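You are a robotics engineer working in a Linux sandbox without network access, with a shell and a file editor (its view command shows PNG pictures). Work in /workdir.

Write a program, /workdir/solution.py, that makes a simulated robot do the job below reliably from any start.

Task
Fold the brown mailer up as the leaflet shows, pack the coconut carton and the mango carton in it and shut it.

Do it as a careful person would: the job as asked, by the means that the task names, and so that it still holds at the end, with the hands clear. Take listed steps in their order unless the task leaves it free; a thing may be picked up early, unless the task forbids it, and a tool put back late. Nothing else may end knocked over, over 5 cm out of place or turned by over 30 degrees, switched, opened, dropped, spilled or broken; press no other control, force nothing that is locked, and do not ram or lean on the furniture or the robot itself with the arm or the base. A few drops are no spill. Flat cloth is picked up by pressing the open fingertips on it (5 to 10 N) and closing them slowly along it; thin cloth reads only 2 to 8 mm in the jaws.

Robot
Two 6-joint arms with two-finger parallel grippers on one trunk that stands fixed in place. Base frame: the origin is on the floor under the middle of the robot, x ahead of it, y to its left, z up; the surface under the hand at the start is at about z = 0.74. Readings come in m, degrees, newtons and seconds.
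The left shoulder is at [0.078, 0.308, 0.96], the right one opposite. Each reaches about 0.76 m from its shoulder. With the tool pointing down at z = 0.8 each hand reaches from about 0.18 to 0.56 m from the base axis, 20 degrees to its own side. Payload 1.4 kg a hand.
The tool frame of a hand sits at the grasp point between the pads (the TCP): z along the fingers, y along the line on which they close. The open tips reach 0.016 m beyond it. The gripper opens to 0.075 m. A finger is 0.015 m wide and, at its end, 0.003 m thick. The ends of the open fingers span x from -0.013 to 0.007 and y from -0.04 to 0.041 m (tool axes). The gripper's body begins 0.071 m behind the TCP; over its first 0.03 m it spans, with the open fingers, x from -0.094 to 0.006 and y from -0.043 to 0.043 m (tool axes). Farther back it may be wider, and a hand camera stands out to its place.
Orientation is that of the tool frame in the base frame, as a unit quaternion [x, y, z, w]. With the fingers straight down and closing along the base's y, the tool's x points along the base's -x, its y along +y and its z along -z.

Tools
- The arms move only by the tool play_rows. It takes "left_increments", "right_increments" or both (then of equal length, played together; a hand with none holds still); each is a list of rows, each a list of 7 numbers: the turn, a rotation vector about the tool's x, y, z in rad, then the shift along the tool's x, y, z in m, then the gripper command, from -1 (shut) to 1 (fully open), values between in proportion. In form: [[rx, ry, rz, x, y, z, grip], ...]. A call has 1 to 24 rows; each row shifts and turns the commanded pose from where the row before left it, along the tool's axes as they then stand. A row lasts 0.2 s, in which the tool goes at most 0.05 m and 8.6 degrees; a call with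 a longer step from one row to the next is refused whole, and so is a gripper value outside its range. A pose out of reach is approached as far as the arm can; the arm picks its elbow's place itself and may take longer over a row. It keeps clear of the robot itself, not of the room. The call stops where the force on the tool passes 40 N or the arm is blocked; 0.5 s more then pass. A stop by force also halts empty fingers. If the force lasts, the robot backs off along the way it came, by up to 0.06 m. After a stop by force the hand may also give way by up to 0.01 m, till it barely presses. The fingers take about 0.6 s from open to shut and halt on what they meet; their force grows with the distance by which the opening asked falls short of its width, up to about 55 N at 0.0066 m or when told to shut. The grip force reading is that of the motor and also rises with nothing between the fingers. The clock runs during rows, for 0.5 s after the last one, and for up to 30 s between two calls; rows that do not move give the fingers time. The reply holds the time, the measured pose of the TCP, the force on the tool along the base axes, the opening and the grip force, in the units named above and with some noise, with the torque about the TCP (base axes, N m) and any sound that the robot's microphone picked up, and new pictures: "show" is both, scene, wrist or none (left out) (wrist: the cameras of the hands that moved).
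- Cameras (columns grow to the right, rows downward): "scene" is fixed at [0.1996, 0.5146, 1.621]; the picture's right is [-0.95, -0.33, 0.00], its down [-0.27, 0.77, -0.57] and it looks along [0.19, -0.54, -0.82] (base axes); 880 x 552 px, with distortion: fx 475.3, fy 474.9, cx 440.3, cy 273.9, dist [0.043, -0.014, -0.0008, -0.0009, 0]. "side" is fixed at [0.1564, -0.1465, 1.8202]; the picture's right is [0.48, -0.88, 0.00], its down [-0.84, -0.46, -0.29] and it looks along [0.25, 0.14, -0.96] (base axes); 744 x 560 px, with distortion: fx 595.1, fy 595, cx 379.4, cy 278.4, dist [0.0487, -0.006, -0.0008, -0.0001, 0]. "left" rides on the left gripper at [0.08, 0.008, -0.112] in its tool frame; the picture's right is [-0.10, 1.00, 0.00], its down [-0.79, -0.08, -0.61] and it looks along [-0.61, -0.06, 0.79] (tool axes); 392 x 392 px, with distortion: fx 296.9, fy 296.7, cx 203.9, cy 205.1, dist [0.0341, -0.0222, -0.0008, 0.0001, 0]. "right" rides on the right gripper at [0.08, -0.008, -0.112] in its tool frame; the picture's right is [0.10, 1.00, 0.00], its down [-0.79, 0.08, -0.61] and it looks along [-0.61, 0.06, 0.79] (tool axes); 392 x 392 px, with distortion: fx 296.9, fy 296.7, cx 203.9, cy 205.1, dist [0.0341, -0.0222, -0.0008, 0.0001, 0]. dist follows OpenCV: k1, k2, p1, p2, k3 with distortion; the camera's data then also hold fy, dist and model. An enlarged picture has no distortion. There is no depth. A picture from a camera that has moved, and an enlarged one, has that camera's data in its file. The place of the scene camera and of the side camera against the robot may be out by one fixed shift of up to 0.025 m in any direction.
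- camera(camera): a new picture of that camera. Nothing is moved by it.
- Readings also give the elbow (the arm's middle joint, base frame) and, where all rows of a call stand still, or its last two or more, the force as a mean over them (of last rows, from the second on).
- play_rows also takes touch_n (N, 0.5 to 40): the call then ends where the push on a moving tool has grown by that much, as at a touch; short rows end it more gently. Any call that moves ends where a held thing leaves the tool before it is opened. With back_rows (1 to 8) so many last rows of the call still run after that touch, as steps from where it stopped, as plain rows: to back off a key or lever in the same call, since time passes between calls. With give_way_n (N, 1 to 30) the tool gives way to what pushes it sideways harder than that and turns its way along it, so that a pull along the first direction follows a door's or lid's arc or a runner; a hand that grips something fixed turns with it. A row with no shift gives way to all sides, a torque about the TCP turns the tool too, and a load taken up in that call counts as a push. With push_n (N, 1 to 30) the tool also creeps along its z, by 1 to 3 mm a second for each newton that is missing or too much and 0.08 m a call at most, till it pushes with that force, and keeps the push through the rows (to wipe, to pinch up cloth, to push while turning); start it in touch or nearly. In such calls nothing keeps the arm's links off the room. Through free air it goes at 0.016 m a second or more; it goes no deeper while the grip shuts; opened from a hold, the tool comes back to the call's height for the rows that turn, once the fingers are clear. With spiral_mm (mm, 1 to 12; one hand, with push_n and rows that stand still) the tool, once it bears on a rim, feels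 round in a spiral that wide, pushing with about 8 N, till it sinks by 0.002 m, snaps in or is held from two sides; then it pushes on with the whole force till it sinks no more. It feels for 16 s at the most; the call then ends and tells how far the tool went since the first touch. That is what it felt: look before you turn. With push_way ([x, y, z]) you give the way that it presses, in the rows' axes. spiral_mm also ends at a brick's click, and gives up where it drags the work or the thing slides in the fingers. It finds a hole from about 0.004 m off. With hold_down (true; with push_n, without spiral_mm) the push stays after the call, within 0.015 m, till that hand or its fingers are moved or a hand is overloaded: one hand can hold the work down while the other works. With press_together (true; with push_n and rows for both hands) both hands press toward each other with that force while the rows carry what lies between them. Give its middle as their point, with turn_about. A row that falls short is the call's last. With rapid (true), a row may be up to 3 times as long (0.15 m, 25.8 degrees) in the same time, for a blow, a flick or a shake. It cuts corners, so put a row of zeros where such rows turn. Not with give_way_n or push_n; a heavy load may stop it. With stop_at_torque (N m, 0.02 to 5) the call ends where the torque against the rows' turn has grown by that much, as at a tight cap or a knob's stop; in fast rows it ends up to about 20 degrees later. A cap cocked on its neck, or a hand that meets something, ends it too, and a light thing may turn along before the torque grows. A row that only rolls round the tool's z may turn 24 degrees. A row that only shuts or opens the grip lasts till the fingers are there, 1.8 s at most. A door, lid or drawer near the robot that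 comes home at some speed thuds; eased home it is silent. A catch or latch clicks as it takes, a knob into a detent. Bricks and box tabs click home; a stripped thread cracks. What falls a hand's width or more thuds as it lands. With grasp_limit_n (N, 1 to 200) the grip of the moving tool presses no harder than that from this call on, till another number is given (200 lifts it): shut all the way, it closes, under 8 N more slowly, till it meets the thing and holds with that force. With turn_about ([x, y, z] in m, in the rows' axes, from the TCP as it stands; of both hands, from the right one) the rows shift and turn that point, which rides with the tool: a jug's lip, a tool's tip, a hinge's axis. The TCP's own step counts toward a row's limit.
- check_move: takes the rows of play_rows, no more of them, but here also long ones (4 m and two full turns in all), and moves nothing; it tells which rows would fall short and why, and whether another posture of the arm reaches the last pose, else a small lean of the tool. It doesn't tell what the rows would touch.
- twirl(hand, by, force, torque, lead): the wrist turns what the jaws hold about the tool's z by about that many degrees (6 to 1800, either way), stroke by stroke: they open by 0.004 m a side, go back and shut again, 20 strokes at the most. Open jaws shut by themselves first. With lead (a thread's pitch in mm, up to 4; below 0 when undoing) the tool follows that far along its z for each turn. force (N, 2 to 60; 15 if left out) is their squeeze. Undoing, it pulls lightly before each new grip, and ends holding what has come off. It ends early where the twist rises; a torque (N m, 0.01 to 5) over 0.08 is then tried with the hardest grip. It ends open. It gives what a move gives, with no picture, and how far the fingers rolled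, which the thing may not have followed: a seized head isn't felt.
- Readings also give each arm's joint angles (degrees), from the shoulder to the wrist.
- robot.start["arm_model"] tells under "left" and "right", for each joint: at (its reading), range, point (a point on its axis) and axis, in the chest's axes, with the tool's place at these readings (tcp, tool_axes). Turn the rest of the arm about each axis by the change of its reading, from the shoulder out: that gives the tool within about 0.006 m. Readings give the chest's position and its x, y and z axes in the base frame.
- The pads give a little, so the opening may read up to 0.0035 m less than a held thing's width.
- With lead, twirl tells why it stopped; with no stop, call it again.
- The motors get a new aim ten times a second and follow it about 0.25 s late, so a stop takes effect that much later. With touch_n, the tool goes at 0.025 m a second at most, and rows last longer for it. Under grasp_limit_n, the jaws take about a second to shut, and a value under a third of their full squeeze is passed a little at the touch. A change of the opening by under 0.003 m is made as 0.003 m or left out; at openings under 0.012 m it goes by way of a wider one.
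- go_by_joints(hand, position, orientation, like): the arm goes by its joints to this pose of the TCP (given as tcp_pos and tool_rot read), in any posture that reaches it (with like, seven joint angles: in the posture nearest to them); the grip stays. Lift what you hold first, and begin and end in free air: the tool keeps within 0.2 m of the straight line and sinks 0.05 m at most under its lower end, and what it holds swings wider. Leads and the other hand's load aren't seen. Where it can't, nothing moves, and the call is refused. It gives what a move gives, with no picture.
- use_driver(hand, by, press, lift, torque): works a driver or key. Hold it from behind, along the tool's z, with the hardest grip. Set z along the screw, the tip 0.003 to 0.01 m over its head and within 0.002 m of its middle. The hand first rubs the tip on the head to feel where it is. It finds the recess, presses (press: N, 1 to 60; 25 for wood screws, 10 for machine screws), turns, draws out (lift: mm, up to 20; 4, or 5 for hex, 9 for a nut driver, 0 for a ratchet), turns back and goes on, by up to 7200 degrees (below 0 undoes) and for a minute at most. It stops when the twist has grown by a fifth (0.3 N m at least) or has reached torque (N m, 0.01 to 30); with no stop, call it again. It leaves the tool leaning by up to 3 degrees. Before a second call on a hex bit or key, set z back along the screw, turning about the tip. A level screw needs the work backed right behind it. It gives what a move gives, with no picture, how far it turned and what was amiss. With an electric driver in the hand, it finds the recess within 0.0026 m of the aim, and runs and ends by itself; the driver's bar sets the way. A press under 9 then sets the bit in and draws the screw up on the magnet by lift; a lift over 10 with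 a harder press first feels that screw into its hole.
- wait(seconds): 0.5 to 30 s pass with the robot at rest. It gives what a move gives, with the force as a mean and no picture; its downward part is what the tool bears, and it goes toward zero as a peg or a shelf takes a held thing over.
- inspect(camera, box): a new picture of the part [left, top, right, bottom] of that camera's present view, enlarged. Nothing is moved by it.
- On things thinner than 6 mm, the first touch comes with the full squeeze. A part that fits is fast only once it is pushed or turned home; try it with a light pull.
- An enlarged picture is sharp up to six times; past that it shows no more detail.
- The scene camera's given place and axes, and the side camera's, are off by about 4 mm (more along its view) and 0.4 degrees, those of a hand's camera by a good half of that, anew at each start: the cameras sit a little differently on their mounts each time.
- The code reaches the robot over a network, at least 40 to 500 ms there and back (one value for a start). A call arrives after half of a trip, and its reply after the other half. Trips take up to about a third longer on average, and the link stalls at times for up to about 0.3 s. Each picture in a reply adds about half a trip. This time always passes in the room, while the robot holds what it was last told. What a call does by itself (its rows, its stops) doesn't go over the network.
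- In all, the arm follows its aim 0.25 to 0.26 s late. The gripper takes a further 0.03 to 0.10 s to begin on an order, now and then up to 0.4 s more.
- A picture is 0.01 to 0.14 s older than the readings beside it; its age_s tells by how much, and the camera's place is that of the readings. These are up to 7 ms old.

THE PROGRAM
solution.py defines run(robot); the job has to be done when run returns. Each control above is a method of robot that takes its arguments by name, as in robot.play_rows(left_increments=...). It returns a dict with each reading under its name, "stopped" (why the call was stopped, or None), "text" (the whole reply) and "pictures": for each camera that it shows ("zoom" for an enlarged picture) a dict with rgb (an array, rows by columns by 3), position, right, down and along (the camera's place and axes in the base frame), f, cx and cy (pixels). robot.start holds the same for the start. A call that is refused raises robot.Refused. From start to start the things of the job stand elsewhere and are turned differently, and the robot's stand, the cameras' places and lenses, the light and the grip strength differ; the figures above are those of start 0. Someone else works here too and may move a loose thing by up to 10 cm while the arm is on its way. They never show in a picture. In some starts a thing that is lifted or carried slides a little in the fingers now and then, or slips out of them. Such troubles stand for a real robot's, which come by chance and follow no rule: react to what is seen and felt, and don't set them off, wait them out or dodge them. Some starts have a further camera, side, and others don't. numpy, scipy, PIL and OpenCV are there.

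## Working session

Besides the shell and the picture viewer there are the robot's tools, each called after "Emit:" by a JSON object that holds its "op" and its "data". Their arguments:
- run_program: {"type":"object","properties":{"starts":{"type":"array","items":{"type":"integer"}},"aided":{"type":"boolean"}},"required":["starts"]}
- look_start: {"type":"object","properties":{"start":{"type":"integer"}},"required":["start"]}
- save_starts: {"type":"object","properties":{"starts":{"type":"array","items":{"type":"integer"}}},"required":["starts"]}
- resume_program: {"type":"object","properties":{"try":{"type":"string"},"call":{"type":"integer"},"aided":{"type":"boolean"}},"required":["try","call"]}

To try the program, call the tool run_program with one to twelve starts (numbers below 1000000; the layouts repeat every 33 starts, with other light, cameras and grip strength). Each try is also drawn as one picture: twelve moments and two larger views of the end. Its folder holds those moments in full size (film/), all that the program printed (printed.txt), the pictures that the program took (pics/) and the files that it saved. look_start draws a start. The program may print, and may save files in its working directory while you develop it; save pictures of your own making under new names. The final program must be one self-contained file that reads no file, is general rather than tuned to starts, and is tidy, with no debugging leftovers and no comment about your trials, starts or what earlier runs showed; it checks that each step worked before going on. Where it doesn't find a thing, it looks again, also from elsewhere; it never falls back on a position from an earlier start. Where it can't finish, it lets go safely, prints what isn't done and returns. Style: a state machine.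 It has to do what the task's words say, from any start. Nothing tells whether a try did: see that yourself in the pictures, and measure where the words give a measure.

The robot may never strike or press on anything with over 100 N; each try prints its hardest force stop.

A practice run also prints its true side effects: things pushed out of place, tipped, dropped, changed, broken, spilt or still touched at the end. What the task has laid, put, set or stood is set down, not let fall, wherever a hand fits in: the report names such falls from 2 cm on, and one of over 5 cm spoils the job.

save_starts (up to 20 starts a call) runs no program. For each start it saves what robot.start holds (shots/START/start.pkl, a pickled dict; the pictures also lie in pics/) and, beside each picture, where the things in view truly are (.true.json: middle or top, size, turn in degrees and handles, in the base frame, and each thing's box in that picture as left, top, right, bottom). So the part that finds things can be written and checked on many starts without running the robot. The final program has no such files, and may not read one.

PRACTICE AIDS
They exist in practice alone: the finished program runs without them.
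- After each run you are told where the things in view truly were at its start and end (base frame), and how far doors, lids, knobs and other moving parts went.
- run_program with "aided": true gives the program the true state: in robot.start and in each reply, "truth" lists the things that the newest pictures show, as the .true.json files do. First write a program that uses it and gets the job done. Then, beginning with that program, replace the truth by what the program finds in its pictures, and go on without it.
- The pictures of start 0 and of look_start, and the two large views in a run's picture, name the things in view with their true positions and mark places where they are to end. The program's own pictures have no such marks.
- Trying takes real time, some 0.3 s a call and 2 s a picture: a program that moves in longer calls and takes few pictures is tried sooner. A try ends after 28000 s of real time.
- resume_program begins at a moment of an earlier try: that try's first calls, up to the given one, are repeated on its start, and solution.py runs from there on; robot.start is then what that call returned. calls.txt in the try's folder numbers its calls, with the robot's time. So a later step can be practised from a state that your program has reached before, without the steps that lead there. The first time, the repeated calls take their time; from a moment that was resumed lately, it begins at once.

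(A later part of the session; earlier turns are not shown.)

```bash
cd /workdir; cat src/e_job.py; cat /tmp/full.py
```

```text
# ---------------------------------------------------------------- the job

ROLL_AXES, ROLL_V = attitude(270, 45, 270), 23.0    # the hand leans clear of the upright lid
JAW_ROOT = np.array([6.5, 0.0, -73.0])              # where the jaws cross, from the fingertips


class Job(Bench):
    def start_front_wall(self):
        """Peels up the right front ear and lifts the front wall by it."""
        hand, holder = self.hands(1)
        holder.press(22, 28, attitude(270, 22, 0))
        ear, axes = FRONT_WALL.beside(0, 26, EAR_U), attitude(270, 14, 0)
        hand.go(ear.at(45, 0, -100), axes, 32, step=40)
        hand.peel(ear, EAR, axes, 25, 30)

        def pose(angle, opening, radius=26):
            ear = FRONT_WALL.beside(angle, 38, EAR_U)
            return hand.pose(ear.at(radius, 52), ear.astride(52, FRONT_WALL.along(angle)), opening)

        hand.scoop(ear, EAR, 52, -BACK)
        hand.arm.follow([pose(0, 12)], step=5)
        hand.arm.follow([pose(0, 0)], rest=3)
        hand.arm.follow([pose(angle, 0) for angle in arc(0, 36, 4)], rest=5)
        hand.arm.follow([pose(angle, 0) for angle in arc(36, 17, 6)] + [pose(17, 24)] * 2 + [pose(17, 24, 75)], step=12)
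        hand.rise(70)

    def bend_front_wall(self, rest, over, dwell):
        """Pushes the front wall from its rest to an angle with one finger's pad."""
        hand, holder = self.hands(1)
        crease = Crease([24, -WALL_V, HINGE_Z], -BACK, UP)

        def pose(angle, load=1.0, clear=0.0):
            axes = spin(RIGHT, 14) @ attitude(0, 36, 0)
            tip = crease.at(WALL, angle, 1) - 10 * crease.along(76) if angle < 76 else crease.at(WALL - 10, angle, 1)
            force = 4.5 * crease.along(angle + 90) - np.interp(angle, (40, 76), (2, 0)) * crease.along(angle)
            tip[2] = max(tip[2], 5.5)
            return hand.pose(tip - clear * BACK, axes, np.interp(angle, (30, 90), (50, 30)), crease.out, load * force)

        start = pose(rest, 0, 10)
        hand.arrive([start.moved((90 - start.tip[2]) * UP), start.moved(8 * UP)], 2.0)
        hand.arm.follow([start], step=4)
        for part in np.array_split(arc(rest, over), 5):
            hand.arm.follow([pose(angle) for angle in part], step=6)
        self.link.call("wait", seconds=dwell)
        hand.arm.follow([pose(angle, np.interp(angle, (over * 0.7, over), (0, 1))) for angle in arc(over, over * 0.5)], step=8)
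        hand.arm.shift(hand.vector([25, -4, 50]))

    def flatten_front_ear(self, wall):
        """Presses the bent ear flat again, near its foot, where that leaves the wall standing."""
        hand, holder = self.hands(1)
        ear, axes = FRONT_WALL.beside(wall, 13, EAR_U), attitude(270, 14, 0)
        hand.come_down(ear.at(42, 45), axes, over=60)
        hand.go(ear.at(42, 0, 4), axes, step=5, rest=12)
        hand.rise(70)

    def turn_front_ear(self, side, wall=85.0, over=150.0):
        """Pushes the ear round near its foot, where that doesn't tip the wall, far enough that it will stay."""
        hand, holder = self.hands(side)
        ear = FRONT_WALL.beside(wall, 8, EAR_U)

        def pose(angle, load=0.0):
            axes = attitude(np.interp(angle, (30, 150), (205, 250)), 17, np.interp(angle, (0, 90, 150), (295, 355, 385)))
            tip = ear.at(39, angle, np.interp(angle, (0, 70), (4.5, 7.5)))
            return hand.pose([*tip[:2], np.interp(angle, (60, 150), (9, 7))], axes, force=load * ear.along(angle + 90))

        hand.arrive([pose(-55).moved(70 * UP), pose(-55)], 2.0)
        for part in np.array_split(arc(-45, over), 6):
            hand.arm.follow([pose(angle, 2.2) for angle in part], step=8)
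        self.link.call("wait", seconds=6)
        hand.arm.follow([pose(angle) for angle in arc(over - 10, 72, 15)], step=12)
        hand.rise(85)

    def turn_back_ear(self, side):
        """Turns the ear over like a page, far enough that it will stay upright."""
        hand, holder = self.hands(side)
        ear = BACK_WALL.beside(0, 30, EAR_U)
        hand.go(ear.at(45, 0, -100), attitude(270, 14, 0), 32, step=40)
        hand.peel(ear, EAR, attitude(270, 14, 0), 25, 30)
        hand.scoop(ear, EAR, 52, -BACK)

        def pose(angle, load):
            axes = attitude(270, np.interp(angle, (52, 85), (38, 12)), 0)
            return hand.pose(ear.at(44, angle, 1.3), axes, 32, RIGHT, load * ear.along(angle + 90))

        hand.arm.follow([pose(angle, 1.8) for angle in arc(56, 150)], step=8, rest=2)
        self.link.call("wait", seconds=6)
        hand.arm.follow([pose(angle, 0) for angle in arc(140, 80, 15)], step=12)
        hand.rise(85)

    def bend_side(self, side, over=80.0):
        """Peels up a side strip and swings it nearly upright, so that it stays half up."""
        hand, holder = self.hands(side)
        flap, axes = inner_wall(0, 0, -5), attitude(270, 14, 0)
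        hand.go(flap.at(50, 0, -100), axes, 32, step=40)
        hand.peel(flap, INNER, axes, 22, 48)
        hand.scoop(flap, INNER, 26, -BACK)

        def pose(outer, inner, load):
            flap = inner_wall(outer, inner / 3, np.interp(outer, (10, 50), (-5, -14)))
            lean = np.interp(outer + inner, (52, 100), (38, 8))
            axes = spin(RIGHT, np.interp(outer, (10, 45), (0, 28))) @ attitude(270, lean, 0)
            return hand.pose(flap.at(46, outer + inner, 1.3), axes, 32, RIGHT, load * flap.along(outer + inner + 90))

        hand.arm.stroke([pose(outer, np.interp(outer, (4, 20), (28, 35)), 1.0) for outer in arc(4, over, 6)], 5, 10)
        self.link.call("wait", seconds=6)
        hand.arm.follow([pose(outer, np.interp(outer, (40, over), (8, 30)), 0) for outer in arc(over - 6, 36, 10)], step=15)
        hand.rise(140)

    def nudge_front_wall(self, side):
        """Pushes the front wall upright from outside, as far as its ears let it."""
        hand, holder = self.hands(side)
        crease, axes = Crease([72, -WALL_V, HINGE_Z], -BACK, UP), attitude(215, 17, 330)
        hand.come_down(crease.at(52, 62), axes, over=110)
        hand.arm.follow([hand.pose(crease.at(52, angle, 4.5), axes, force=2 * BACK) for angle in arc(70, 95)], step=5, rest=3)
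        hand.arm.follow([hand.pose(crease.at(52, 72, 4.5), axes)], step=6)
        hand.rise(110)

    def back_ear_pose(self, hand, angle, lean, opening=0.0, lift=0.0, press=0.0, ear=76):
        point = BACK_WALL.beside(angle, 40, EAR_U).at(31 + lift, ear)
        axes = spin(BACK_WALL.along(angle), 90 - ear) @ attitude(270, lean, 270)
        return hand.pose(point, axes, opening, force=-press * UP)

    def turn_back_wall(self, start, end, lean):
        """The left hand takes the back wall by its ear and turns it up."""
        hand, holder = self.hands(-1)
        hand.arrive([self.back_ear_pose(hand, start, lean, 46, lift, ear=88) for lift in (55, 0)], 2.0)
        hand.arm.follow([self.back_ear_pose(hand, start, lean, opening) for opening in (14, 0)], step=4, rest=4, grasp_limit_n=200)
        for part in np.array_split(arc(start, end, 4), 3):
            hand.arm.follow([self.back_ear_pose(hand, angle, angle - start + lean) for angle in part], step=6)

    def raise_back_wall(self):
        hand, holder = self.hands(-1)
        start = 0
        while start < 33:
            end = start + 52
            self.turn_back_wall(start, end, 2)
            self.link.call("wait", seconds=6)
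            rest = 0.63 * (end - 16)
            hand.arm.follow([self.back_ear_pose(hand, angle, angle - start + 2) for angle in arc(end, rest + 3)], step=8)
            hand.arm.follow([self.back_ear_pose(hand, rest + 3, rest - start + 5, 46, ear=ear) for ear in (76, 88)])
            start = rest
        self.turn_back_wall(start, 89, start - 37)
        hand.arm.follow([self.back_ear_pose(hand, 89, 52, press=6)], step=4, rest=2)
        holder.rise(135)

    def roll_pose(self, hand, outer, inner, load=0.0, drag=0.0):
        """The hand with its inner finger's back on the inner wall, near the wall's edge."""
        flap, angle = inner_wall(outer, inner / 2, ROLL_V), outer + inner
        tip = flap.at(INNER, angle) + flap.at(-17, max(angle, 90), 3.5) - flap.point
        opening = np.interp(inner, (100, 125), (OPEN, SIDE_U + 3 - tip[0]))
        return hand.pose(tip, ROLL_AXES, opening, -RIGHT, load * flap.along(angle + 90) - drag * UP)

    def roll_side(self, side, rest=40.0):
        """One finger carries the inner wall over the ears and down; the other meets it outside the outer wall."""
        hand, holder = self.hands(side)
        start = self.roll_pose(hand, rest - 6, 16).moved(hand.vector(10 * RIGHT))
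        hand.arrive([start.moved(60 * UP), start], 3.0)
        way = [self.roll_pose(hand, outer, np.interp(outer, (rest, rest + 15, 88), (18, 35, 40)), 1.0)
               for outer in arc(rest, 88)]
        way += [self.roll_pose(hand, 90, inner, np.interp(inner, (40, 110, 130), (1.5, 2.5, 0)),
                               np.interp(inner, (110, 130), (0, 2.5))) for inner in arc(46, 165)]
        hand.arm.stroke(way, 9, 7, grasp_limit_n=25)

    def seat_side(self, side):
        """Squeezes the rolled wall so that its tabs stand over their slots, and presses its top with the jaws' root."""
        hand, holder = self.hands(side)
        arm, clicks = hand.arm, self.link.clicks

        def bear(force, opening, height=18):
            pose = hand.pose([SIDE_U - RIM / 2, ROLL_V, height], ROLL_AXES, opening)
            arm.follow([arm.exerting(pose, force * hand.vector([0, 0.15, -1]), JAW_ROOT)], step=6, rest=2)

        for height in (18, 23, 28):
            bear(4, 16, height)
            arm.grip(0, 4, grasp_limit_n=25)
            if arm.gap() < 11.5:
                break
        else:
            raise Failed("the inner wall won't stand upright")
        arm.grip(0, 1, grasp_limit_n=8)
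        told = 8.0
        for _ in range(9):
            latched = self.link.clicks >= clicks + 2
            if latched and arm.force()[2] > 21:
                break
            told += np.clip(30 - arm.force()[2], -8, 8)
            bear(told, 14 if latched else 0)
        if self.link.clicks == clicks:
            raise Failed("the tabs won't go into their slots")
        bear(told * 0.6, 14)
        arm.grip(0, 3, grasp_limit_n=25)

    def let_go_of_side(self, side):
        hand, _ = self.hands(side)
        hand.arm.follow([hand.arm.exerting(hand.arm.target(), -3 * UP, JAW_ROOT)], step=6)
        hand.arm.grip(30, grasp_limit_n=200)
        hand.arm.shift(hand.vector([0, -45, 95]), step=15)

    def pack(self, name, level):
        """Sets a carton down in the middle of the box, on what is so high there."""
        arm, lean, tilt = self.take(name, PLAIN_GRASPS)
        hand, _ = self.hands(arm.side)
        arm.shift(100 * UP, step=15)
        axes = attitude(0, lean, 0)
        arm.swing(hand.pose([150, -25, 115], axes), 20)
        hand.arrive([hand.pose([0, -8, 110], axes), hand.pose([0, -2, level + 20], axes)])
        hand.go([0, -2, level + 4], axes, step=4, rest=2)
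        arm.grip(56, grasp_limit_n=200)
        hand.go([0, -6, 110], axes, 56, step=15)
        hand.go([170, -35, 130], axes, 56)
        hand.go([260, -20, 170], attitude(0, 40, 0), 56)

    def hold_front_wall(self, side, force=16.0):
        """Grips the front wall near one end and bears down on it."""
        hand, _ = self.hands(side)
        grip = hand.pose([42, -WALL_V, 45], attitude(0, 45, 0), 34)
        hand.arrive([grip.moved(hand.vector([50, 0, 70])), grip.moved(hand.vector([24, 0, 28]))])
        hand.arm.follow([grip], step=8, rest=1)
        hand.arm.grip(0, 4, grasp_limit_n=200)
        hand.arm.follow([hand.arm.exerting(grip._replace(opening=0), -force * UP)], step=4, rest=2)

    def let_go_of_front_wall(self, side):
        hand, _ = self.hands(side)
        hand.arm.follow([hand.arm.exerting(hand.arm.target(), -4 * UP)], step=6)
        hand.arm.grip(30)
        hand.arm.shift(hand.vector([55, -6, 70]), step=15)

    def fold_wing(self, side, lid, gap=19.0):
        """One finger pushes the wing round; the jaws then pinch it toward the lid, so that it will stay square."""
        hand, _ = self.hands(side)
        axes = attitude(0, 66, 0)

        def pose(angle, load=0.0, opening=56.0):
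            wing = LID_HINGE.beside(lid + 2 * load * cosd(angle), 64, WING_U)
            return hand.pose(wing.at(38, angle, 3), axes, opening, -BACK, load * wing.along(angle + 90))

        start = pose(-24)
        hand.arrive([start.moved(hand.vector([50, 0, 25])), start], 2.0)
        hand.arm.stroke([pose(angle, 2.0) for angle in arc(-10, 115)], 3, 8)
        pinch = LID_HINGE.at(64, lid) + [46, 1.3 - gap / 2, 0]
        hand.arm.follow([hand.pose(pinch + [6, 0, 0], axes, 48), hand.pose(pinch, axes, gap)], step=4, rest=3)
        self.link.call("wait", seconds=6)
        hand.arm.follow([hand.pose(pinch + [4, -4, 0], axes, 50), pose(112), pose(85), pose(85).moved(hand.vector([60, 0, 15]))], step=8)

    def fold_tuck(self, lid, back=-28.0, over=110.0):
        """Takes the tuck flap by its corner and turns it forward, while the lid gives way backward."""
        hand, holder = self.hands(1)

        def pose(lid, tuck, opening=0.0, back=0.0, load=0.0):
            axes = spin(RIGHT, lid + tuck) @ attitude(0, 33, 0)
            tip = tuck_flap(lid, 30).at(24, lid + tuck) - back * axes[:, 2]
            return hand.pose(tip, axes, opening, force=-load * LID_HINGE.along(lid + 90))

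        hand.go([170, 10, 230], attitude(0, 40, 0), 50)
        hand.arrive([pose(lid, 0, 50, 65), pose(lid, 0, 50)], 2.0)
        hand.arm.grip(0, 4, grasp_limit_n=200)
        hand.arm.stroke([pose(lid + (back - lid) * share, over * share, load=2) for share in np.linspace(0.08, 1, 16)], 4, 8)
        self.link.call("wait", seconds=6)
        hand.arm.follow([pose(-10, 62), pose(-10, 62, 40)], step=8, rest=2)
        hand.arm.follow([pose(-10, 62, 40, 70)])

    def hold_rim(self, side, force=18.0):
        """Bears down on a side wall's top, clear of the lid's way."""
        hand, _ = self.hands(side)
        axes, spot = attitude(270, 35, 0), np.array([SIDE_U - 2, -12, SIDE + CARD])
        hand.come_down(spot + 8 * UP, axes, finger=None, over=120)
        level = hand.feel(spot, axes)
        hand.arm.follow([hand.pose([*spot[:2], level], axes, force=-0.8 * force * UP)], step=4)
        hand.arm.hold_down(force)

    def corner_pose(self, hand, lid, tuck, radius, pitch, gape=0.0):
        """The hand astride the lid's corner: one fingertip so far out on the tuck flap, the other on the lid."""
        axes = spin(RIGHT, pitch) @ attitude(0, 16, 0)
        front, across, normal = tuck_flap(lid, 0).at(radius, lid + tuck, 2), -axes[:, 1], LID_HINGE.along(lid + 90)
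        opening = (LID_HINGE.at(0, lid, 3) - front) @ normal / (across @ normal)
        force = np.interp(tuck, (76, 112), (0, 4.5)) * LID_HINGE.along(lid + tuck + 90) * (gape == 0) + 1.5 * normal
        return hand.pose(front + opening * across, axes, min(OPEN, opening + gape), BACK, force)

    def lower_lid(self, lid, tuck):
        """Draws the lid down by its corner, pinches the tuck flap in and leads it behind the front wall."""
        hand, _ = self.hands(1)
        start = self.corner_pose(hand, lid, tuck, 17, 18)._replace(strain=np.zeros(6))
        hand.arrive([start.moved(45 * UP), start.moved(10 * UP)], 2.0)
        ways = [[(angle, 76, 17, np.interp(angle, (0, 45), (18, 0))) for angle in arc(lid, 46, 4)],
                [(46, 82, radius, 0) for radius in arc(17, 44, 4)],
                [(46, angle, 44, (angle - 82) / 2.2) for angle in arc(82, 116, 4)],
                [(angle, 116, 44, angle - 31) for angle in arc(46, 66, 3)],
                [(67, 116, 44, 34, 8), (69, 116, 44, 34, 18), (76, 116, 44, 30, 34)]]
        for way in ways:
            hand.arm.stroke([self.corner_pose(hand, *each) for each in way], 3, 4)

    def press_lid(self):
        """Presses the lid home near its front edge."""
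        hand, _ = self.hands(1)
        axes = attitude(0, 16, 0)
        hand.come_down([0, -34, 100], axes, over=125)
        hand.arm.stroke([hand.pose([0, -34, height], axes, force=-2 * UP) for height in arc(92, 67, 3)], 3, 4, rest=2)
        self.link.call("wait", seconds=4)
        hand.rise(130)
def look(job, side, label, both=True):
    """dev: pictures from the look-outs, belief from the truth"""
    hand = job.hands(side)[0]
    tall = job.angles.get(('back', 0), 0) > 45
    for k, (p, cam) in enumerate((((140, -70, 140), 305), ((175, -30, 150) if tall else (150, 10, 140), 5))):
        if DRY or both or k == 0:
            hand.go(p, attitude(cam), OPEN, rest=2)
            if not DRY: keep(f'{label}_{k}', dict(job.link.call('camera', camera=hand.arm.name)['pictures'][hand.arm.name], arm=side))
    if DRY:
        if label == 'back': job.angles['back', 0] = 89
        return
    r = job.link.readings
    for cam in (hand.arm.name, 'scene', 'side'):
        if cam != hand.arm.name: r = job.link.call('camera', camera=cam)
        job.box = true_frame(r) or job.box
        for k, v in true_angles(r).items():
            name = {'out': 'outer', 'top': 'rim', 'in': 'inner', 'fe': 'front ear', 'be': 'back ear', 'w': 'wing'}.get(k[:-1])
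            job.angles[(name, 1 if k[-1] == 'R' else -1) if name else (k, 0)] = v
        if true_frame(r) and len(true_angles(r)) >= 9: break
    for k in range(2):
        if f'{label}_{k}' in OUT: OUT[f'{label}_{k}'].update(frame=(job.box.x, job.box.y, job.box.yaw), angles=dict(job.angles))
    say(label, '[%.0f %.0f %.0f]' % (job.box.x, job.box.y, job.box.yaw), ' '.join(f"{k[0].replace(' ', '_')}{' +-'[k[1]].strip()}={v:.0f}" for k, v in sorted(job.angles.items()) if abs(v - Dev.said.get(k, 0)) > 1.5))
    Dev.said = dict(job.angles)
Dev.said = {}
def A(job, name, side, default):
    return default if DRY else job.angles.get((name, side), default)
def s_front(job):
    job.start_front_wall(); look(job, 1, 'started')
    job.flatten_front_ear(A(job, 'front', 0, 15)); look(job, 1, 'flat')
    job.bend_front_wall(A(job, 'front', 0, 10), 154, 7); look(job, 1, 'wall')
def s_right(job):
    hand, holder = job.hands(1)
    holder.rise(40); holder.press(55, 28, attitude(270, 10, 0))
    job.turn_front_ear(1, A(job, 'front', 0, 87)); look(job, 1, 'feR')
    job.turn_back_ear(1); look(job, 1, 'beR')
    job.bend_side(1); look(job, 1, 'stripR')
def s_left(job):
    hand, holder = job.hands(1)
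    holder.rise(100); holder.go([150, -20, 140], attitude(270))
    hand.go([50, -28, 150], attitude(270, 16, 270))
    hand.press(50, -28, attitude(270, 16, 270)); look(job, -1, 'swap')
    job.turn_front_ear(-1, A(job, 'front', 0, 85)); look(job, -1, 'feL')
    job.turn_back_ear(-1); look(job, -1, 'beL')
def s_back(job):
    hand, holder = job.hands(1)
    holder.go([130, 80, 110], attitude(270))
    job.raise_back_wall(); job.angles['back', 0] = 89; look(job, 1, 'back')
    job.nudge_front_wall(1); look(job, 1, 'nudged')
def s_rollR(job):
    job.hands(1)[0].go([130, -30, 150], attitude(270, 30, 270), 75)
    job.roll_side(1, A(job, 'outer', 1, 35)); job.seat_side(1)
def s_rollL(job):
    hand = job.hands(-1)[0]
    hand.arm.grip(46); hand.arm.shift(hand.vector([5, -30, 80])); look(job, -1, 'seatedR')
    job.bend_side(-1); look(job, -1, 'stripL')
    hand = job.hands(-1)[0]; hand.go([130, -30, 150], attitude(270, 30, 270), 75)
    job.roll_side(-1, A(job, 'outer', -1, 35)); job.seat_side(-1)
    job.let_go_of_side(1); job.let_go_of_side(-1)
    job.hands(1)[0].go([260, -20, 170], attitude(0, 40, 0), 56); look(job, -1, 'sides')
def s_pack(job):
    for k, name in enumerate(('coconut', 'mango')):
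        if not DRY: job.pack(name, CARD + 21 * k)
        look(job, 2 * k - 1, 'packed' + name)
        job.hands(2 * k - 1)[0].go([260, -20, 170], attitude(0, 40, 0), 56)
def s_wings(job):
    for side in (-1, 1):
        job.hold_front_wall(-side); look(job, side, 'held%d' % side)
        job.fold_wing(side, A(job, 'lid', 0, 0)); look(job, side, 'wing%d' % side)
        if side < 0: job.let_go_of_front_wall(1); job.hands(1)[0].go([200, -40, 170], attitude(0, 30, 0), 56)
    job.fold_tuck(A(job, 'lid', 0, 0)); look(job, 1, 'tuck')
    job.let_go_of_front_wall(-1); look(job, -1, 'free')
def s_shut(job):
    job.hands(-1)[0].go([150, -20, 150], attitude(270, 35, 0), 0)
    job.hold_rim(-1); look(job, 1, 'rim')
    job.hands(1)[0].go([150, -20, 240], attitude(0, 35, 0), 30)
    job.lower_lid(A(job, 'lid', 0, -6), A(job, 'tuck', 0, 60))
    job.hands(1)[0].rise(130); look(job, 1, 'low')
    job.press_lid(); look(job, 1, 'shut')
    hand = job.hands(-1)[0]; hand.arm.shift(hand.vector([60, 0, 90])); look(job, 1, 'end')
STEPS = [s_front, s_right, s_left, s_back, s_rollR, s_rollL, s_pack, s_wings, s_shut]
def steps(job, first=0, last=99):
    for step in STEPS[first:last]:
        step(job); mark(step.__name__[2:])
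```

```bash
cd /workdir; cat dev/harness.py dev/build.py /tmp/front.py dev/last.sh dev/dry.py dev/sheet.py dev/looks.py
```

```text
# ======== DEV HARNESS ========
import pickle, base64, zlib, time as _time
np.set_printoptions(precision=1, suppress=True, linewidth=170)
OUT = {}; DATA = []
def say(*a):
    with open('log.txt', 'a') as f: print(*a, file=f)
def truth(r): return {t['name'].replace('brown mailer', 'm'): t for t in r.get('truth') or []}
SHORT = {'m front wall': 'front', 'm back wall': 'back', 'm lid': 'lid', 'm tuck flap': 'tuck'}
for _n, _s in (('left', 'L'), ('right', 'R')):
    SHORT.update({f'm {_n} outer wall': 'out' + _s, f'm {_n} wall top': 'top' + _s, f'm {_n} inner wall': 'in' + _s,
                  f'm {_n} front ear': 'fe' + _s, f'm {_n} back ear': 'be' + _s, f'm {_n} lid wing': 'w' + _s})
def true_angles(r): return {SHORT.get(k, k): v['now'] for k, v in truth(r).items() if 'now' in v}
def true_frame(r):
    t = truth(r); m = t.get('m')
    if not m: return None
    yaw = m['yaw']
    for a, b in (('right inner wall', 'left inner wall'), ('right outer wall', 'left outer wall')):
        if 'm ' + a in t and 'm ' + b in t and (a[6] == 'o' or max(abs(v['now']) for k, v in t.items() if 'now' in v) < 1):
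            key = 'pivot' if a[6] == 'o' else 'centre'
            d = np.array(t['m ' + a][key]) - t['m ' + b][key]; yaw = np.degrees(np.arctan2(d[1], d[0])); break
    return Frame(m['centre'][0] * 1000, m['centre'][1] * 1000, yaw)
def state_text(r):
    m = truth(r).get('m')
    return ('[%d %d %d %.0f/%d] ' % (*np.round(np.array(m['centre']) * 1000 - TABLE), m['yaw'], m['tilt']) if m else '') + \
        ' '.join(f'{k}={v:.0f}' for k, v in sorted(true_angles(r).items()) if abs(v) > 1.5)
class Dev:
    told = False; all = False; job = None; quiet = False; count = 0; last = ''
def other(arm):
    o = [a for a in Dev.job.arms if a is not arm][0]; F = o.force() @ (Dev.job.box or Frame(0, 0, 0)).axes
    return ' |O %.0f %.0f %.0f' % tuple(F) if np.linalg.norm(F) > 6 else ''
_call = Link.call
def call(self, name, **kw):
    r = _call(self, name, **kw); Dev.count += 1; job = Dev.job
    if name == 'play_rows' and job is not None:
        for arm in job.arms:
            if arm.name + '_increments' in kw:
                DATA.append((arm.side, arm.sent, arm.reading(), arm.force(), np.array(r[arm.name + '_torque']), bool(r['stopped']), Dev.count))
                tip, axes = arm.pose()[:2]; B = job.box or Frame(0, 0, 0)
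                f = lambda v, n=0: ' '.join(f'{x:.{n}f}' for x in v)
                st = state_text(r); snd = [l[:150] for l in r['text'].split('\n') if any(w in l.lower() for w in ('sound', 'click', 'hear', 'thud')) or arm.name + ' hand out of reach' in l]
                line = f"#{Dev.count} {r['time_s']:.0f}s {arm.name[0]} tip {f(B.local(tip))} |e {f((tip - arm.target()[0]) @ B.axes)} |F {f(arm.force() @ B.axes)} |g {arm.gap():.0f}" + other(arm) + \
                    (' STOP' if r['stopped'] else '') + (' ' + str(r['stopped'])[:260 if not Dev.told else 70] if r['stopped'] and 'touch_n' not in kw else '') + ' ' + ' '.join(snd)
                Dev.told = Dev.told or bool(r['stopped'] and 'touch_n' not in kw)
                if Dev.quiet and not (r['stopped'] and 'touch_n' not in kw) and not snd:
                    with open('full.txt', 'a') as g: print(line, st, file=g)
                    continue
                with open('full.txt', 'a') as g: print(line, st, file=g)
                if len(kw[arm.name + '_increments']) > 2 or st != Dev.last or r['stopped'] or Dev.all: say(line, st if st != Dev.last else '')
                Dev.last = st
    return r
Link.call = call
def snap(name, cam='side', at=(0, 20, 40), half=200):
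    job = Dev.job
    if DRY: return
    c, size = job.dev_cams[cam]; P = job.box.world(at)
    px = c.project(P); w = half * c.lens[0] / c.depth(P); H, W = size
    box = [max(0, px[0] - w), max(0, px[1] - w * H / W), min(W, px[0] + w), min(H, px[1] + w * H / W)]
    r = job.link.call('inspect', camera=cam, box=[int(b) for b in box])
    keep(name, r['pictures']['zoom']); say('snap', name, state_text(r)); Dev.last = state_text(r)
def keep(name, picture):
    job = Dev.job
    OUT[name] = dict(picture, truth=job.link.readings.get('truth'), box=job.box and (job.box.x, job.box.y, job.box.yaw),
                     arms=[(a.reading(), a.gap(), a.model.copy()) for a in job.arms])
def pack_state(job):
    robot = job.link.robot; job.link.robot = None; job.link.readings.pop('pictures', None)
    import io
    class P(pickle.Pickler):
        def reducer_override(self, o):
            if isinstance(o, type) and o.__module__ == Job.__module__: return (eval, (o.__name__, 'G'))
            return NotImplemented
    def enc(o, memo={}):
        if isinstance(o, (list, tuple)): return (list if isinstance(o, list) else tuple)(enc(x, memo) for x in o)
        if isinstance(o, dict): return {k: enc(v, memo) for k, v in o.items()}
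        if type(o).__module__ == Job.__module__:
            if id(o) not in memo:
                memo[id(o)] = d = {'__cls__': type(o).__name__}; d.update(enc(o.__dict__, memo))
            return memo[id(o)]
        return o
    blob = pickle.dumps((enc(job, {}), Dev.count, job.link.readings['time_s'])); job.link.robot = robot
    return blob
def unpack_state(blob, robot):
    memo = {}
    def dec(o):
        if isinstance(o, (list, tuple)): return type(o)(dec(x) for x in o)
        if isinstance(o, dict):
            if '__cls__' not in o: return {k: dec(v) for k, v in o.items()}
            if id(o) not in memo:
                memo[id(o)] = x = object.__new__(globals()[o['__cls__']])
                x.__dict__.update({k: dec(v) for k, v in o.items() if k != '__cls__'})
            return memo[id(o)]
        return o
    data, Dev.count, _ = pickle.loads(blob); job = dec(data); job.link.robot = robot
    return job
def mark(name):
    if DRY: return
    open(f'ck_{name}.pkl', 'wb').write(pack_state(Dev.job)); say(f'== ck {name} call {Dev.count}')
DRY = False
def dev_job(robot):
    if RESUME and robot.start['time_s'] > 0:
        key = min(RESUME, key=lambda t: abs(t - robot.start['time_s']))
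        job = unpack_state(zlib.decompress(base64.b64decode(RESUME[key])), robot)
    else:
        job = Job(robot)
        job.dev_cams = {k: (Camera.of(p), p['rgb'].shape[:2]) for k, p in robot.start.get('pictures', {}).items() if k in ('side', 'scene')}
    for a in job.arms:
        if not hasattr(a, 'strain'): a.strain = np.zeros(6)
    if not hasattr(job.link, 'clicks'): job.link.clicks = 0
    Dev.job = job
    return job
def run(robot):
    job = dev_job(robot)
    try: experiment(job)
    except Failed as e: say('FAILED', e)
    except Exception:
        import traceback; say(traceback.format_exc())
    finally: pickle.dump(OUT, open('out.pkl', 'wb')); pickle.dump(DATA, open('data.pkl', 'wb'))
def tipsnap(name, arm, half=36):
    if DRY: return
    r = Dev.job.link.call('inspect', camera=arm.name, box=[int(np.clip(v, 0, 392)) for v in (204 - half, 181 - half * 0.75, 204 + half, 181 + half * 0.75)])
    keep(name, r['pictures']['zoom'])
def relocate(job):
    if DRY: return
    job.box = true_frame(job.link.call('wait', seconds=0.5)) or job.box
def angle(job, name, default):
    return default if DRY else true_angles(job.link.readings).get(name, default)
def note(job, label=''):
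    if not DRY: say(label, state_text(job.link.call('wait', seconds=0.5)))
def wristsnap(name, arm, at, half=40):
    if DRY: return
    job = Dev.job
    pic = job.link.call('camera', camera=arm.name)['pictures'][arm.name]
    cam = Camera.of(pic).moved(error_terms(arm.side, *arm.reading()) @ arm.model, arm.reading()[0])
    P = job.box.world(at); px = cam.project(P); w = half * cam.lens[0] / cam.depth(P)
    r = job.link.call('inspect', camera=arm.name, box=[int(np.clip(v, 0, 392)) for v in (px[0] - w, px[1] - w * 0.75, px[0] + w, px[1] + w * 0.75)])
    keep(name, r['pictures']['zoom']); say('snap', name, state_text(r))
def true_carton(job, name):
    if DRY: return Frame(420, 380 if name == 'coconut' else -400, 30)
    t = truth(job.link.call('camera', camera='side' if 'side' in job.dev_cams else 'scene')).get(name + ' carton') or truth(job.link.call('camera', camera='scene'))[name + ' carton']
    say(name, t['centre'], t['yaw'], t['tilt'])
    return Frame(t['centre'][0] * 1000, t['centre'][1] * 1000, t['yaw'])
"""build.py exp.py [run:ckname ...]"""
import sys,glob,base64,zlib,pickle
src=''.join(open(f).read() for f in sorted(glob.glob('/workdir/src/*.py')))
res={}
for arg in sys.argv[2:]:
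    run,ck=arg.split(':')
    d=sorted(glob.glob('/workdir/runs/%s*'%run))[0]; b=open(f'{d}/ck_{ck}.pkl','rb').read(); _,n,t=pickle.loads(b)
    res[t]=base64.b64encode(zlib.compress(b)).decode(); print('resume try',d.split('/')[-1],'call',n)
open('/workdir/solution.py','w').write(src+open('/workdir/dev/harness.py').read()+'RESUME = '+repr(res)+'\n'+open(sys.argv[1]).read())
def off(job, label):
    t = true_frame(job.link.readings)
    if t: say(label, 'belief %.0f %.0f %.1f' % (job.box.x, job.box.y, job.box.yaw), 'minus truth %.1f %.1f %.1f' % (job.box.x - t.x, job.box.y - t.y, wrap(job.box.yaw - t.yaw)), 't=%d' % job.link.readings['time_s'])
def spy(cls, name, after):
    f = getattr(cls, name)
    def g(self, *a, **k):
        r = f(self, *a, **k); after(self, r, *a); return r
    setattr(cls, name, g)
ADD = []
spy(Calibration, 'add', lambda s, r, *a: ADD.append('01'[r]))
spy(Bench, 'calibrate', lambda s, r, *a: (off(s, 'calibrated ' + ''.join(ADD)), ADD.clear()))
spy(Bench, 'plan_drag', lambda s, r: off(s, 'plan to %.0f %.0f %.0f by %s;' % (r[0][-1].x, r[0][-1].y, r[0][-1].yaw, [p[:2].astype(int).tolist() for p in r[1].values()])))
spy(Bench, 'take', lambda s, r, n, g: say('took', n, r[0].name, r[1:], 'gap %.1f' % r[0].gap()))
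def front(job):
    Dev.quiet = True
    job.survey(); say('near', job.table.near, 'station', job.station.x, job.station.y, 'room %.0f' % job.table.room(MAILER.rim(job.station)), 'turn', job.turning_place()[0]); mark('survey')
    job.lay_out(); off(job, 'laid out')
    job.calibrate(LOW_LOOKS); mark('canon')
#!/bin/bash
d=$(ls -d /workdir/runs/* | tail -1); echo $d; cat $d/log.txt | tail -${1:-60} | sed -E "s/(${2:-zzz})=-?[0-9]+ ?//g" | cut -c1-${3:-330}
"""ideal robot: runs solution.py's experiment, reports hand-hand, table, slab clearance and joint room"""
import sys,os,numpy as np,pickle
sys.path.insert(0,'/workdir/dev'); import model as M
from scipy.spatial.transform import Rotation as Rot
os.makedirs('/tmp/dry',exist_ok=True); os.chdir('/tmp/dry'); open('log.txt','w')
G={'__name__':'sol'}; exec(open('/workdir/solution.py').read(),G); G['DRY']=True
SLAB={'slab':M.box((-0.1,0.165),(-0.44,0.44),(0.81,0.872)),'pole':M.cyl((0,0,0.86),(0,0,1.6),0.04)}
TRACE=[]; LABEL=['']
G['mark']=lambda n:(LABEL.__setitem__(0,n),print('--',n))
class Fake:
    class Refused(Exception): pass
    def __init__(s):
        s.start=pickle.load(open('/workdir/shots/32/start.pkl','rb')); s.start.pop('pictures'); s.n=0; s.t=0; s.load(s.start); s.frames=[]
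    def load(s,r):
        s.P={h:[np.array(r[h+'_tcp_pos']),Rot.from_quat(r[h+'_tool_rot']).as_matrix(),r[h+'_finger_gap']*1000] for h in('left','right')}
    def reply(s,stop=None):
        r=dict(stopped=stop,text='',time_s=s.t,pictures={})
        for h,(p,R,g) in s.P.items(): r.update({h+'_tcp_pos':p,h+'_tool_rot':Rot.from_matrix(R).as_quat(),h+'_finger_gap':g/1000,h+'_contact_force':np.zeros(3),h+'_grasp_force':0,h+'_torque':np.zeros(3)})
        return r
    def wait(s,seconds): s.t+=seconds; return s.reply()
    def play_rows(s,left_increments=None,right_increments=None,**kw):
        s.n+=1; worst={}; stop=None
        inc={h:v for h,v in(('left',left_increments),('right',right_increments)) if v}
        N=len(list(inc.values())[0]); s.t+=0.2*N+0.7
        for i in range(N):
            for h,v in inc.items():
                p,R,g=s.P[h]; r=v[i]; assert np.linalg.norm(r[:3])<0.15 and np.linalg.norm(r[3:6])<0.05,r
                s.P[h]=[p+R@r[3:6],R@Rot.from_rotvec(r[:3]).as_matrix(),(r[6]+1)*37.5]
            if 'touch_n' in kw and any(min(v[:,2].min() for v in M.arm_parts(h,*s.P[h]).values())<0.7415 for h in inc): stop='touch'; break
            if i%2 and i<N-1: continue
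            A={h:M.arm_parts(h,*s.P[h]) for h in s.P}
            for h in inc: TRACE.append((LABEL[0],h,*s.P[h]))
            def note(k,val,w=''):
                if k not in worst or val<worst[k][0]: worst[k]=(round(val),w)
            for c in M.clearance(A['left'],A['right'],0.012)[:1]: note('HANDS',c[0],c[1:])
            for h in inc:
                for c in M.clearance({k:v for k,v in A[h].items() if k!='upper'},SLAB,0.012)[:1]: note('SLAB',c[0],c[1:])
                q,room=M.ik(h,*s.P[h][:2])
                if room<4: note('ROOM',room,q.round())
                for k,v in A[h].items():
                    if k[-2:]!='_0' and v[:,2].min()<0.745: note('TABLE',(v[:,2].min()-0.74)*1000,k)
        s.frames.append({h:list(v) for h,v in s.P.items()})
        if worst: print('call',s.n,[h[0] for h in inc],worst)
        return s.reply(stop)
G['Hand'].peel=lambda s,c,l,a,p,h,o=32.,**k: s.arm.follow([s.pose(c.at(r,an,b),a,o,c.out) for r,an,b in((l+5,0,-45),(l+5,0,0),(l,0,0),(l,13,0))])
G['Arm'].exerting=lambda s,p,f,at=0:p; G['Hand'].feel=lambda s,p,a,o=0.,f=None:(s.go(p,a,o,f),p[2])[1]
G['Arm'].hold_down=lambda s,f:None
rb=Fake(); G['RESUME']=None; G['JOINT_FRICTION']=np.zeros(6); job=G['dev_job'](rb)
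x=float(sys.argv[1]) if len(sys.argv)>1 else 378
job.box=G['Frame'](x,float(sys.argv[2]) if len(sys.argv)>2 else 0,-90)
G['experiment'](job); print('calls',rb.n,'time',round(rb.t)); pickle.dump(rb.frames,open('frames.pkl','wb'))
pickle.dump(TRACE,open('trace.pkl','wb'))
import sys,pickle,cv2,numpy as np,glob
run=sorted(glob.glob('/workdir/runs/*'))[-1] if sys.argv[1]=='-' else glob.glob('/workdir/runs/%s*'%sys.argv[1])[0]
o=pickle.load(open(run+'/out.pkl','rb'))
cols=int(sys.argv[2]); W=int(sys.argv[3]); keys=sys.argv[4:] or list(o)
H=int(W*0.72); ims=[]
for k in keys:
    im=o[k]['rgb']; sc=min(W/im.shape[1],H/im.shape[0]); im=cv2.resize(im,None,fx=sc,fy=sc,interpolation=cv2.INTER_AREA)
    im=(255*(im/255.)**0.75).astype(np.uint8)
    c=np.zeros((H,W,3),np.uint8); c[:im.shape[0],:im.shape[1]]=im[:H,:W]
    cv2.putText(c,k,(4,16),0,0.55,(255,255,0),2); ims.append(c)
while len(ims)%cols: ims.append(np.zeros((H,W,3),np.uint8))
cv2.imwrite('/tmp/a.png',np.vstack([np.hstack(ims[i:i+cols]) for i in range(0,len(ims),cols)])[:,:,::-1])
"""loads look-out pictures of runs as views"""
import glob,pickle,re,numpy as np,cv2
G={'__name__':'sol'}
exec(''.join(open(f).read() for f in sorted(glob.glob('/workdir/src/*.py'))),G)
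globals().update({k:v for k,v in G.items() if not k.startswith('__')})
def make_view(p):
    v=View(p); k=(p['arm']+1)//2 if p.get('arm') else None
    for j,((tip,axes),gap,model) in enumerate(p['arms']):
        if j==k:
            v.hide(tip+hand_shape(gap)@axes.T,9); v.camera=v.camera.moved(error_terms(2*j-1,tip,axes)@model,tip)
    for j,((tip,axes),gap,model) in enumerate(p['arms']):
        if j!=k:
            tip,axes=displaced((tip,axes),error_terms(2*j-1,tip,axes)[:,:ARM_TERMS]@model[:ARM_TERMS])
            v.hide_balls(arm_balls(2*j-1,tip,axes)); v.hide(tip+hand_shape(gap)@axes.T,8)
    return v
def draw(v,frame,angles,scale=2,shape=None):
    shape=shape or MAILER
    im=cv2.resize((255*(v.rgb/255.)**0.8).astype(np.uint8),None,fx=scale,fy=scale,interpolation=cv2.INTER_CUBIC)
    e=shape.edges(frame,angles,v.camera.origin); seen,px,ac,st=match(v,shape,e,1.5)
    for p,s in zip(v.camera.project(e.points[seen]),st):
        cv2.circle(im,tuple(((p+0.5)*scale).astype(int).tolist()),1,(0,255,0) if s>0.35 else (255,0,0),-1)
    return im
def cases069():
    for d in sorted(glob.glob('/workdir/runs/069*')):
        o=pickle.load(open(d+'/out.pkl','rb')); m=re.findall(r'calibrated.*minus truth (\S+) (\S+) (\S+)',open(d+'/log.txt').read())
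        for k in o:
            if k.endswith('_0') and 'frame' in o[k]:
                yield d[-2:].strip('t'),k[:-2],[o[k],o[k[:-1]+'1']],Frame(*o[k]['frame']).moved(*map(float,m[-1])),o[k]['angles']
def sheet(ims,cols,name='/tmp/a.png'):
    while len(ims)%cols: ims.append(ims[0]*0)
    cv2.imwrite(name,np.vstack([np.hstack(ims[i:i+cols]) for i in range(0,len(ims),cols)])[:,:,::-1])
```

View /workdir/start0/pics/000_side.png

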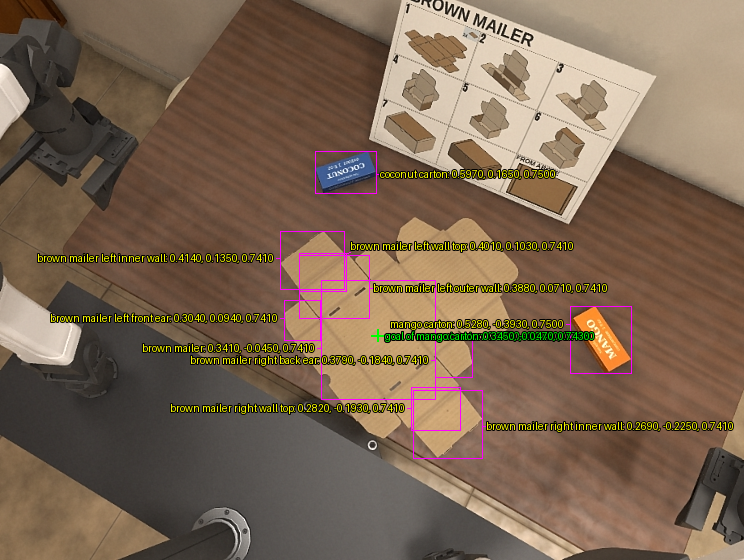

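```bash
cd /workdir; ls runs | tail -14; for d in runs/069*; do echo == $d; grep -vE '^#|^plan|^== ck|^took' $d/log.txt | cut -c1-150 | tail -22; done 2>/dev/null | head -120
```

```text
065_start6
066_start6
067_start6
068_start6
069_start10
069_start11
069_start13
069_start19
069_start28
069_start30
069_start4
069_start6
070_start6
071_start6
== runs/069_start10
calibrated 11111111 belief 440 80 -127.6 minus truth -9.4 3.3 0.4 t=54
near 290.0 station 385.0 0.0 room 123 turn 500.0
laid out belief 391 -1 -91.5 minus truth -8.1 2.3 0.5 t=161
calibrated 10111111111111111111 belief 389 0 -91.6 minus truth -9.8 3.2 0.4 t=247
started [399 -2 -93] front=16
flat [399 -2 -93] front=11
wall [404 -3 -92] front=93 front_ear-=-37 front_ear+=-37
feR [404 -2 -92] front=81 front_ear+=52
beR [404 -2 -92] back_ear+=88
stripR [404 -2 -92] front_ear+=75 inner+=11 outer+=41 rim+=8
swap [404 -2 -92] 
feL [425 -22 -89] front=75 front_ear-=-22 front_ear+=65 outer+=34
FAILED something is in the left hand's way
== runs/069_start11
calibrated 11111111 belief 299 27 -52.5 minus truth -4.9 1.1 0.5 t=54
near 155.0 station 355.0 0.0 room 1 turn 400.0
FAILED the mango carton isn't in the hand
== runs/069_start13
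calibrated 11111111 belief 350 44 -162.0 minus truth -7.8 -1.5 -1.0 t=55
near 190.0 station 378.0 0.0 room 10 turn 415.0
laid out belief 373 -2 -92.8 minus truth -7.9 -0.4 -0.8 t=197
calibrated 11111111111111111111 belief 373 -7 -93.1 minus truth -7.7 -4.5 -1.1 t=285
started [381 -2 -93] front=13
flat [381 -2 -93] front=9
wall [385 -2 -91] front=88 front_ear-=-16 front_ear+=-8
feR [385 -1 -92] front=85 front_ear+=87
beR [385 -1 -92] back_ear+=93
stripR [385 -1 -92] 
swap [386 -1 -92] 
FAILED something is in the left hand's way
== runs/069_start19
calibrated 11111111 belief 553 174 147.5 minus truth 7.3 -14.4 -2.5 t=54
near 305.0 station 400.0 0.0 room 103 turn 500.0
laid out belief 402 0 -90.7 minus truth 1.5 -6.0 -1.7 t=277
calibrated 10111111111011111111 belief 402 -11 -91.3 minus truth 2.2 -16.6 -2.3 t=365
started [400 7 -89] front=16
flat [400 7 -89] front=11
wall [402 7 -88] front=87 front_ear-=-14 front_ear+=-5
feR [402 7 -88] front=80 front_ear+=96
beR [402 7 -88] 
stripR [402 7 -88] 
swap [403 8 -88] 
feL [403 8 -88] front=82 front_ear-=82
beL [403 8 -88] 
back [403 8 -88] 
nudged [417 11 -87] front=88
FAILED something is in the right hand's way
== runs/069_start28
beR [359 4 -92] back_ear+=90
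stripR [359 4 -92] inner+=11 outer+=46
swap [359 5 -92] 
feL [359 5 -92] 
beL [361 3 -94] back_ear-=88
back [362 3 -94] back=87 back_ear-=77 lid=-2
nudged [362 3 -94] 
seatedR [363 1 -94] inner+=91 outer+=90 rim+=90
stripL [363 -2 -94] inner-=13
sides [362 2 -95] back=89 back_ear-=90 inner-=90 outer-=90 rim-=90
packedcoconut [366 2 -93] 
packedmango [367 2 -93] 
held-1 [367 2 -93] 
wing-1 [339 -9 -77] lid=-0
held1 [338 -9 -77] 
wing1 [308 -7 -94] 
tuck [361 5 -95] 
free [361 5 -95] tuck=51
rim [352 -13 -102] 
low [378 -16 -112] inner-=85 inner+=85 lid=43 rim-=95 rim+=95 wing-=-3 wing+=-3
shut [425 -4 -132] lid=55 tuck=26 wing-=-12 wing+=-12
end [425 -4 -132] 
== runs/069_start30
calibrated 11111111 belief 501 64 98.6 minus truth 9.8 1.9 0.6 t=53
near 260.0 station 378.0 0.0 room 60 turn 465.0
laid out belief 380 0 -91.5 minus truth 9.8 2.5 -0.5 t=329
calibrated 11111111111111111111 belief 380 0 -91.2 minus truth 10.1 2.0 -0.2 t=413
started [370 0 -92] front=16
flat [370 0 -92] front=7
wall [373 -1 -91] front=84 front_ear-=-8 front_ear+=-3
feR [373 -1 -91] front=81 front_ear+=99
beR [373 -1 -91] back_ear+=88
stripR [373 -1 -91] outer+=42 rim+=18
swap [373 0 -91] 
feL [373 0 -91] front_ear-=100
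beL [375 -1 -92] back_ear-=89
back [368 -2 -90] back=82 back_ear-=74
nudged [367 -2 -90] front=85
FAILED the tabs won't go into their slots
== runs/069_start4
calibrated 11111111 belief 376 -52 -98.1 minus truth 4.0 4.3 0.9 t=55
near 200.0 station 378.0 0.0 room 40 turn 430.0
FAILED something is in the left hand's way
== runs/069_start6
calibrated 11111111 belief 479 198 95.0 minus truth 1.4 -0.6 -0.0 t=55
near 305.0 station 400.0 0.0 room 46 turn 475.0
laid out belief 407 -1 -91.3 minus truth 1.2 0.0 -0.3 t=335
calibrated 10111111111111111111 belief 405 2 -91.1 minus truth -1.1 2.9 -0.1 t=425
started [406 1 -92] front=16
flat [406 1 -92] front=10
wall [409 0 -91] front=93 front_ear-=-35 front_ear+=-35
feR [409 1 -91] front=88 front_ear+=85
beR [409 1 -91] back_ear+=88
stripR [409 1 -91] inner+=16 outer+=42 rim+=4
swap [409 1 -91] 
feL [409 1 -91] front_ear-=89
beL [411 -1 -93] back_ear-=90
back [403 1 -89] back=85 back_ear-=74
nudged [407 -1 -88] back_ear-=72 front=92
FAILED the tabs won't go into their slots
```

```bash
cd /workdir; cut -c1-210 runs/071_start6/log.txt | tail -42; ls -t /tmp/e*.py | head -3; cat $(ls -t /tmp/e*.py | head -1) | tail -40
```

```text
limit 16 outR=90.0 topR=69.6 inR=110.5 back=85.2 gap 9.00 grasp 11.3 F [ 1.3  1.1 -2. ] clicks 0
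 bear14 outR=90.0 topR=79.6 inR=100.7 back=85.3 gap 9.20 grasp 11.5 F [-4.3 -0.6 11.2] clicks 0
#422 927s r tip 90 23 15 |e -0 0 -3 |F 2 -5 16 |g 9 heard: click, click [406 -2 2 -87/0] back=85 beL=71 beR=90 feL=89 feR=90 inR=100 outR=90 topR=80
 bear26 outR=90.3 topR=79.9 inR=100.5 back=85.4 gap 9.20 grasp 12.0 F [-1.8  0.  13.2] clicks 2
open outR=89.9 topR=82.5 inR=96.8 back=85.4 gap 14.30 grasp 0.2 F [ 1.2  1.  12.1] clicks 2
open outR=89.6 topR=90.7 inR=89.8 back=85.4 gap 14.30 grasp 0.4 F [-1.   1.1 18.2] clicks 2
/tmp/e2.py
/tmp/e1.py
/tmp/e9.py
def fine(job, label):
    r = job.link.call('wait', seconds=0.5); a = true_angles(r)
    say(label, ' '.join('%s=%.1f' % (k, a[k]) for k in ('outR', 'topR', 'inR', 'back') if k in a), 'gap %.2f grasp %.1f' % (job.arms[1].gap(), r['right_grasp_force']), 'F', job.arms[1].force(), 'clicks', job.link.clicks)
def experiment(job):
    Dev.quiet = True
    hand = job.hands(1)[0]; arm = hand.arm
    def bear(force, opening, height=18, du=0, fv=0.15, **k):
        pose = hand.pose([SIDE_U - RIM / 2 + du, ROLL_V, height], ROLL_AXES, opening)
        arm.follow([arm.exerting(pose, force * hand.vector([0, fv, -1]), JAW_ROOT)], step=6, rest=2, **k)
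    for limit in LIMITS:
        bear(3, 17, 21)
        arm.grip(0, 7, grasp_limit_n=limit); fine(job, 'limit %g' % limit)
        bear(14, 0); fine(job, ' bear14'); bear(26, 0); fine(job, ' bear26')
        if job.link.clicks: break
    bear(26, 14); fine(job, 'open')
    bear(32, 14); fine(job, 'open')
LIMITS = (16, 13, 11, 9, 7, 5)
```

```bash
cd /workdir; cat /tmp/v2.py; ls runs/069_start6 | head -30; ls runs/069_start6/pics | wc -l; du -sh runs; df -h /workdir | tail -1
```

```text
import sys,time; sys.path.insert(0,'/workdir/dev')
from looks import *
F,B=('front',0),('back',0)
EXP={'started':{F:15,('front ear',1):25},'flat':{F:9,('front ear',1):0},'wall':{F:87,('front ear',1):-10},'feR':{('front ear',1):90},'beR':{('back ear',1):90},
'stripR':{('outer',1):43,('inner',1):15},'swap':{('front ear',-1):-10},'feL':{('front ear',-1):90},'beL':{('back ear',-1):90},'back':{B:88},'nudged':{F:88},'stripL':{('outer',-1):43,('inner',-1):15},'tuck':{('tuck',0):60},'wing1':{('wing',1):88},'wing-1':{('wing',-1):88},'low':{('lid',0):70}}
rng=np.random.default_rng(0)
for s,label,ps,frame,ang in cases069():
    if label not in EXP or (len(sys.argv)>1 and s not in sys.argv[1:]): continue
    vs=[make_view(p) for p in ps]
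    t=time.time(); a0={k:v+(rng.normal()*3 if abs(v)>5 else 0) for k,v in ang.items()}; a0.update(EXP[label])
    f,a,ag=read_mailer(vs,frame.moved(*rng.normal(size=3)*[3,3,1.5]),a0,EXP[label]); t=time.time()-t
    if label not in ("started","flat") or s in "6 30": print(s,label,np.round([f.x-frame.x,f.y-frame.y,wrap(f.yaw-frame.yaw)],1),round(ag,2),' '.join(f'{k[0]}:{ang.get(k,0):.0f}{a[k]-ang.get(k,0):+.0f}' for k in EXP[label]),'| other',' '.join(f'{k[0]}{k[1]}{a[k]-ang[k]:+.0f}' for k in ang if k not in EXP[label] and abs(a[k]-ang[k])>4 and k[0]!='rim'),'%.1fs'%t)
calls.txt
ck_back.pkl
ck_canon.pkl
ck_front.pkl
ck_left.pkl
ck_right.pkl
ck_survey.pkl
data.pkl
film
film.png
full.txt
log.txt
out.pkl
pics
printed.txt
solution.py
138
961M	runs
/dev/vda        252G  2.5G   79G   4% /
```

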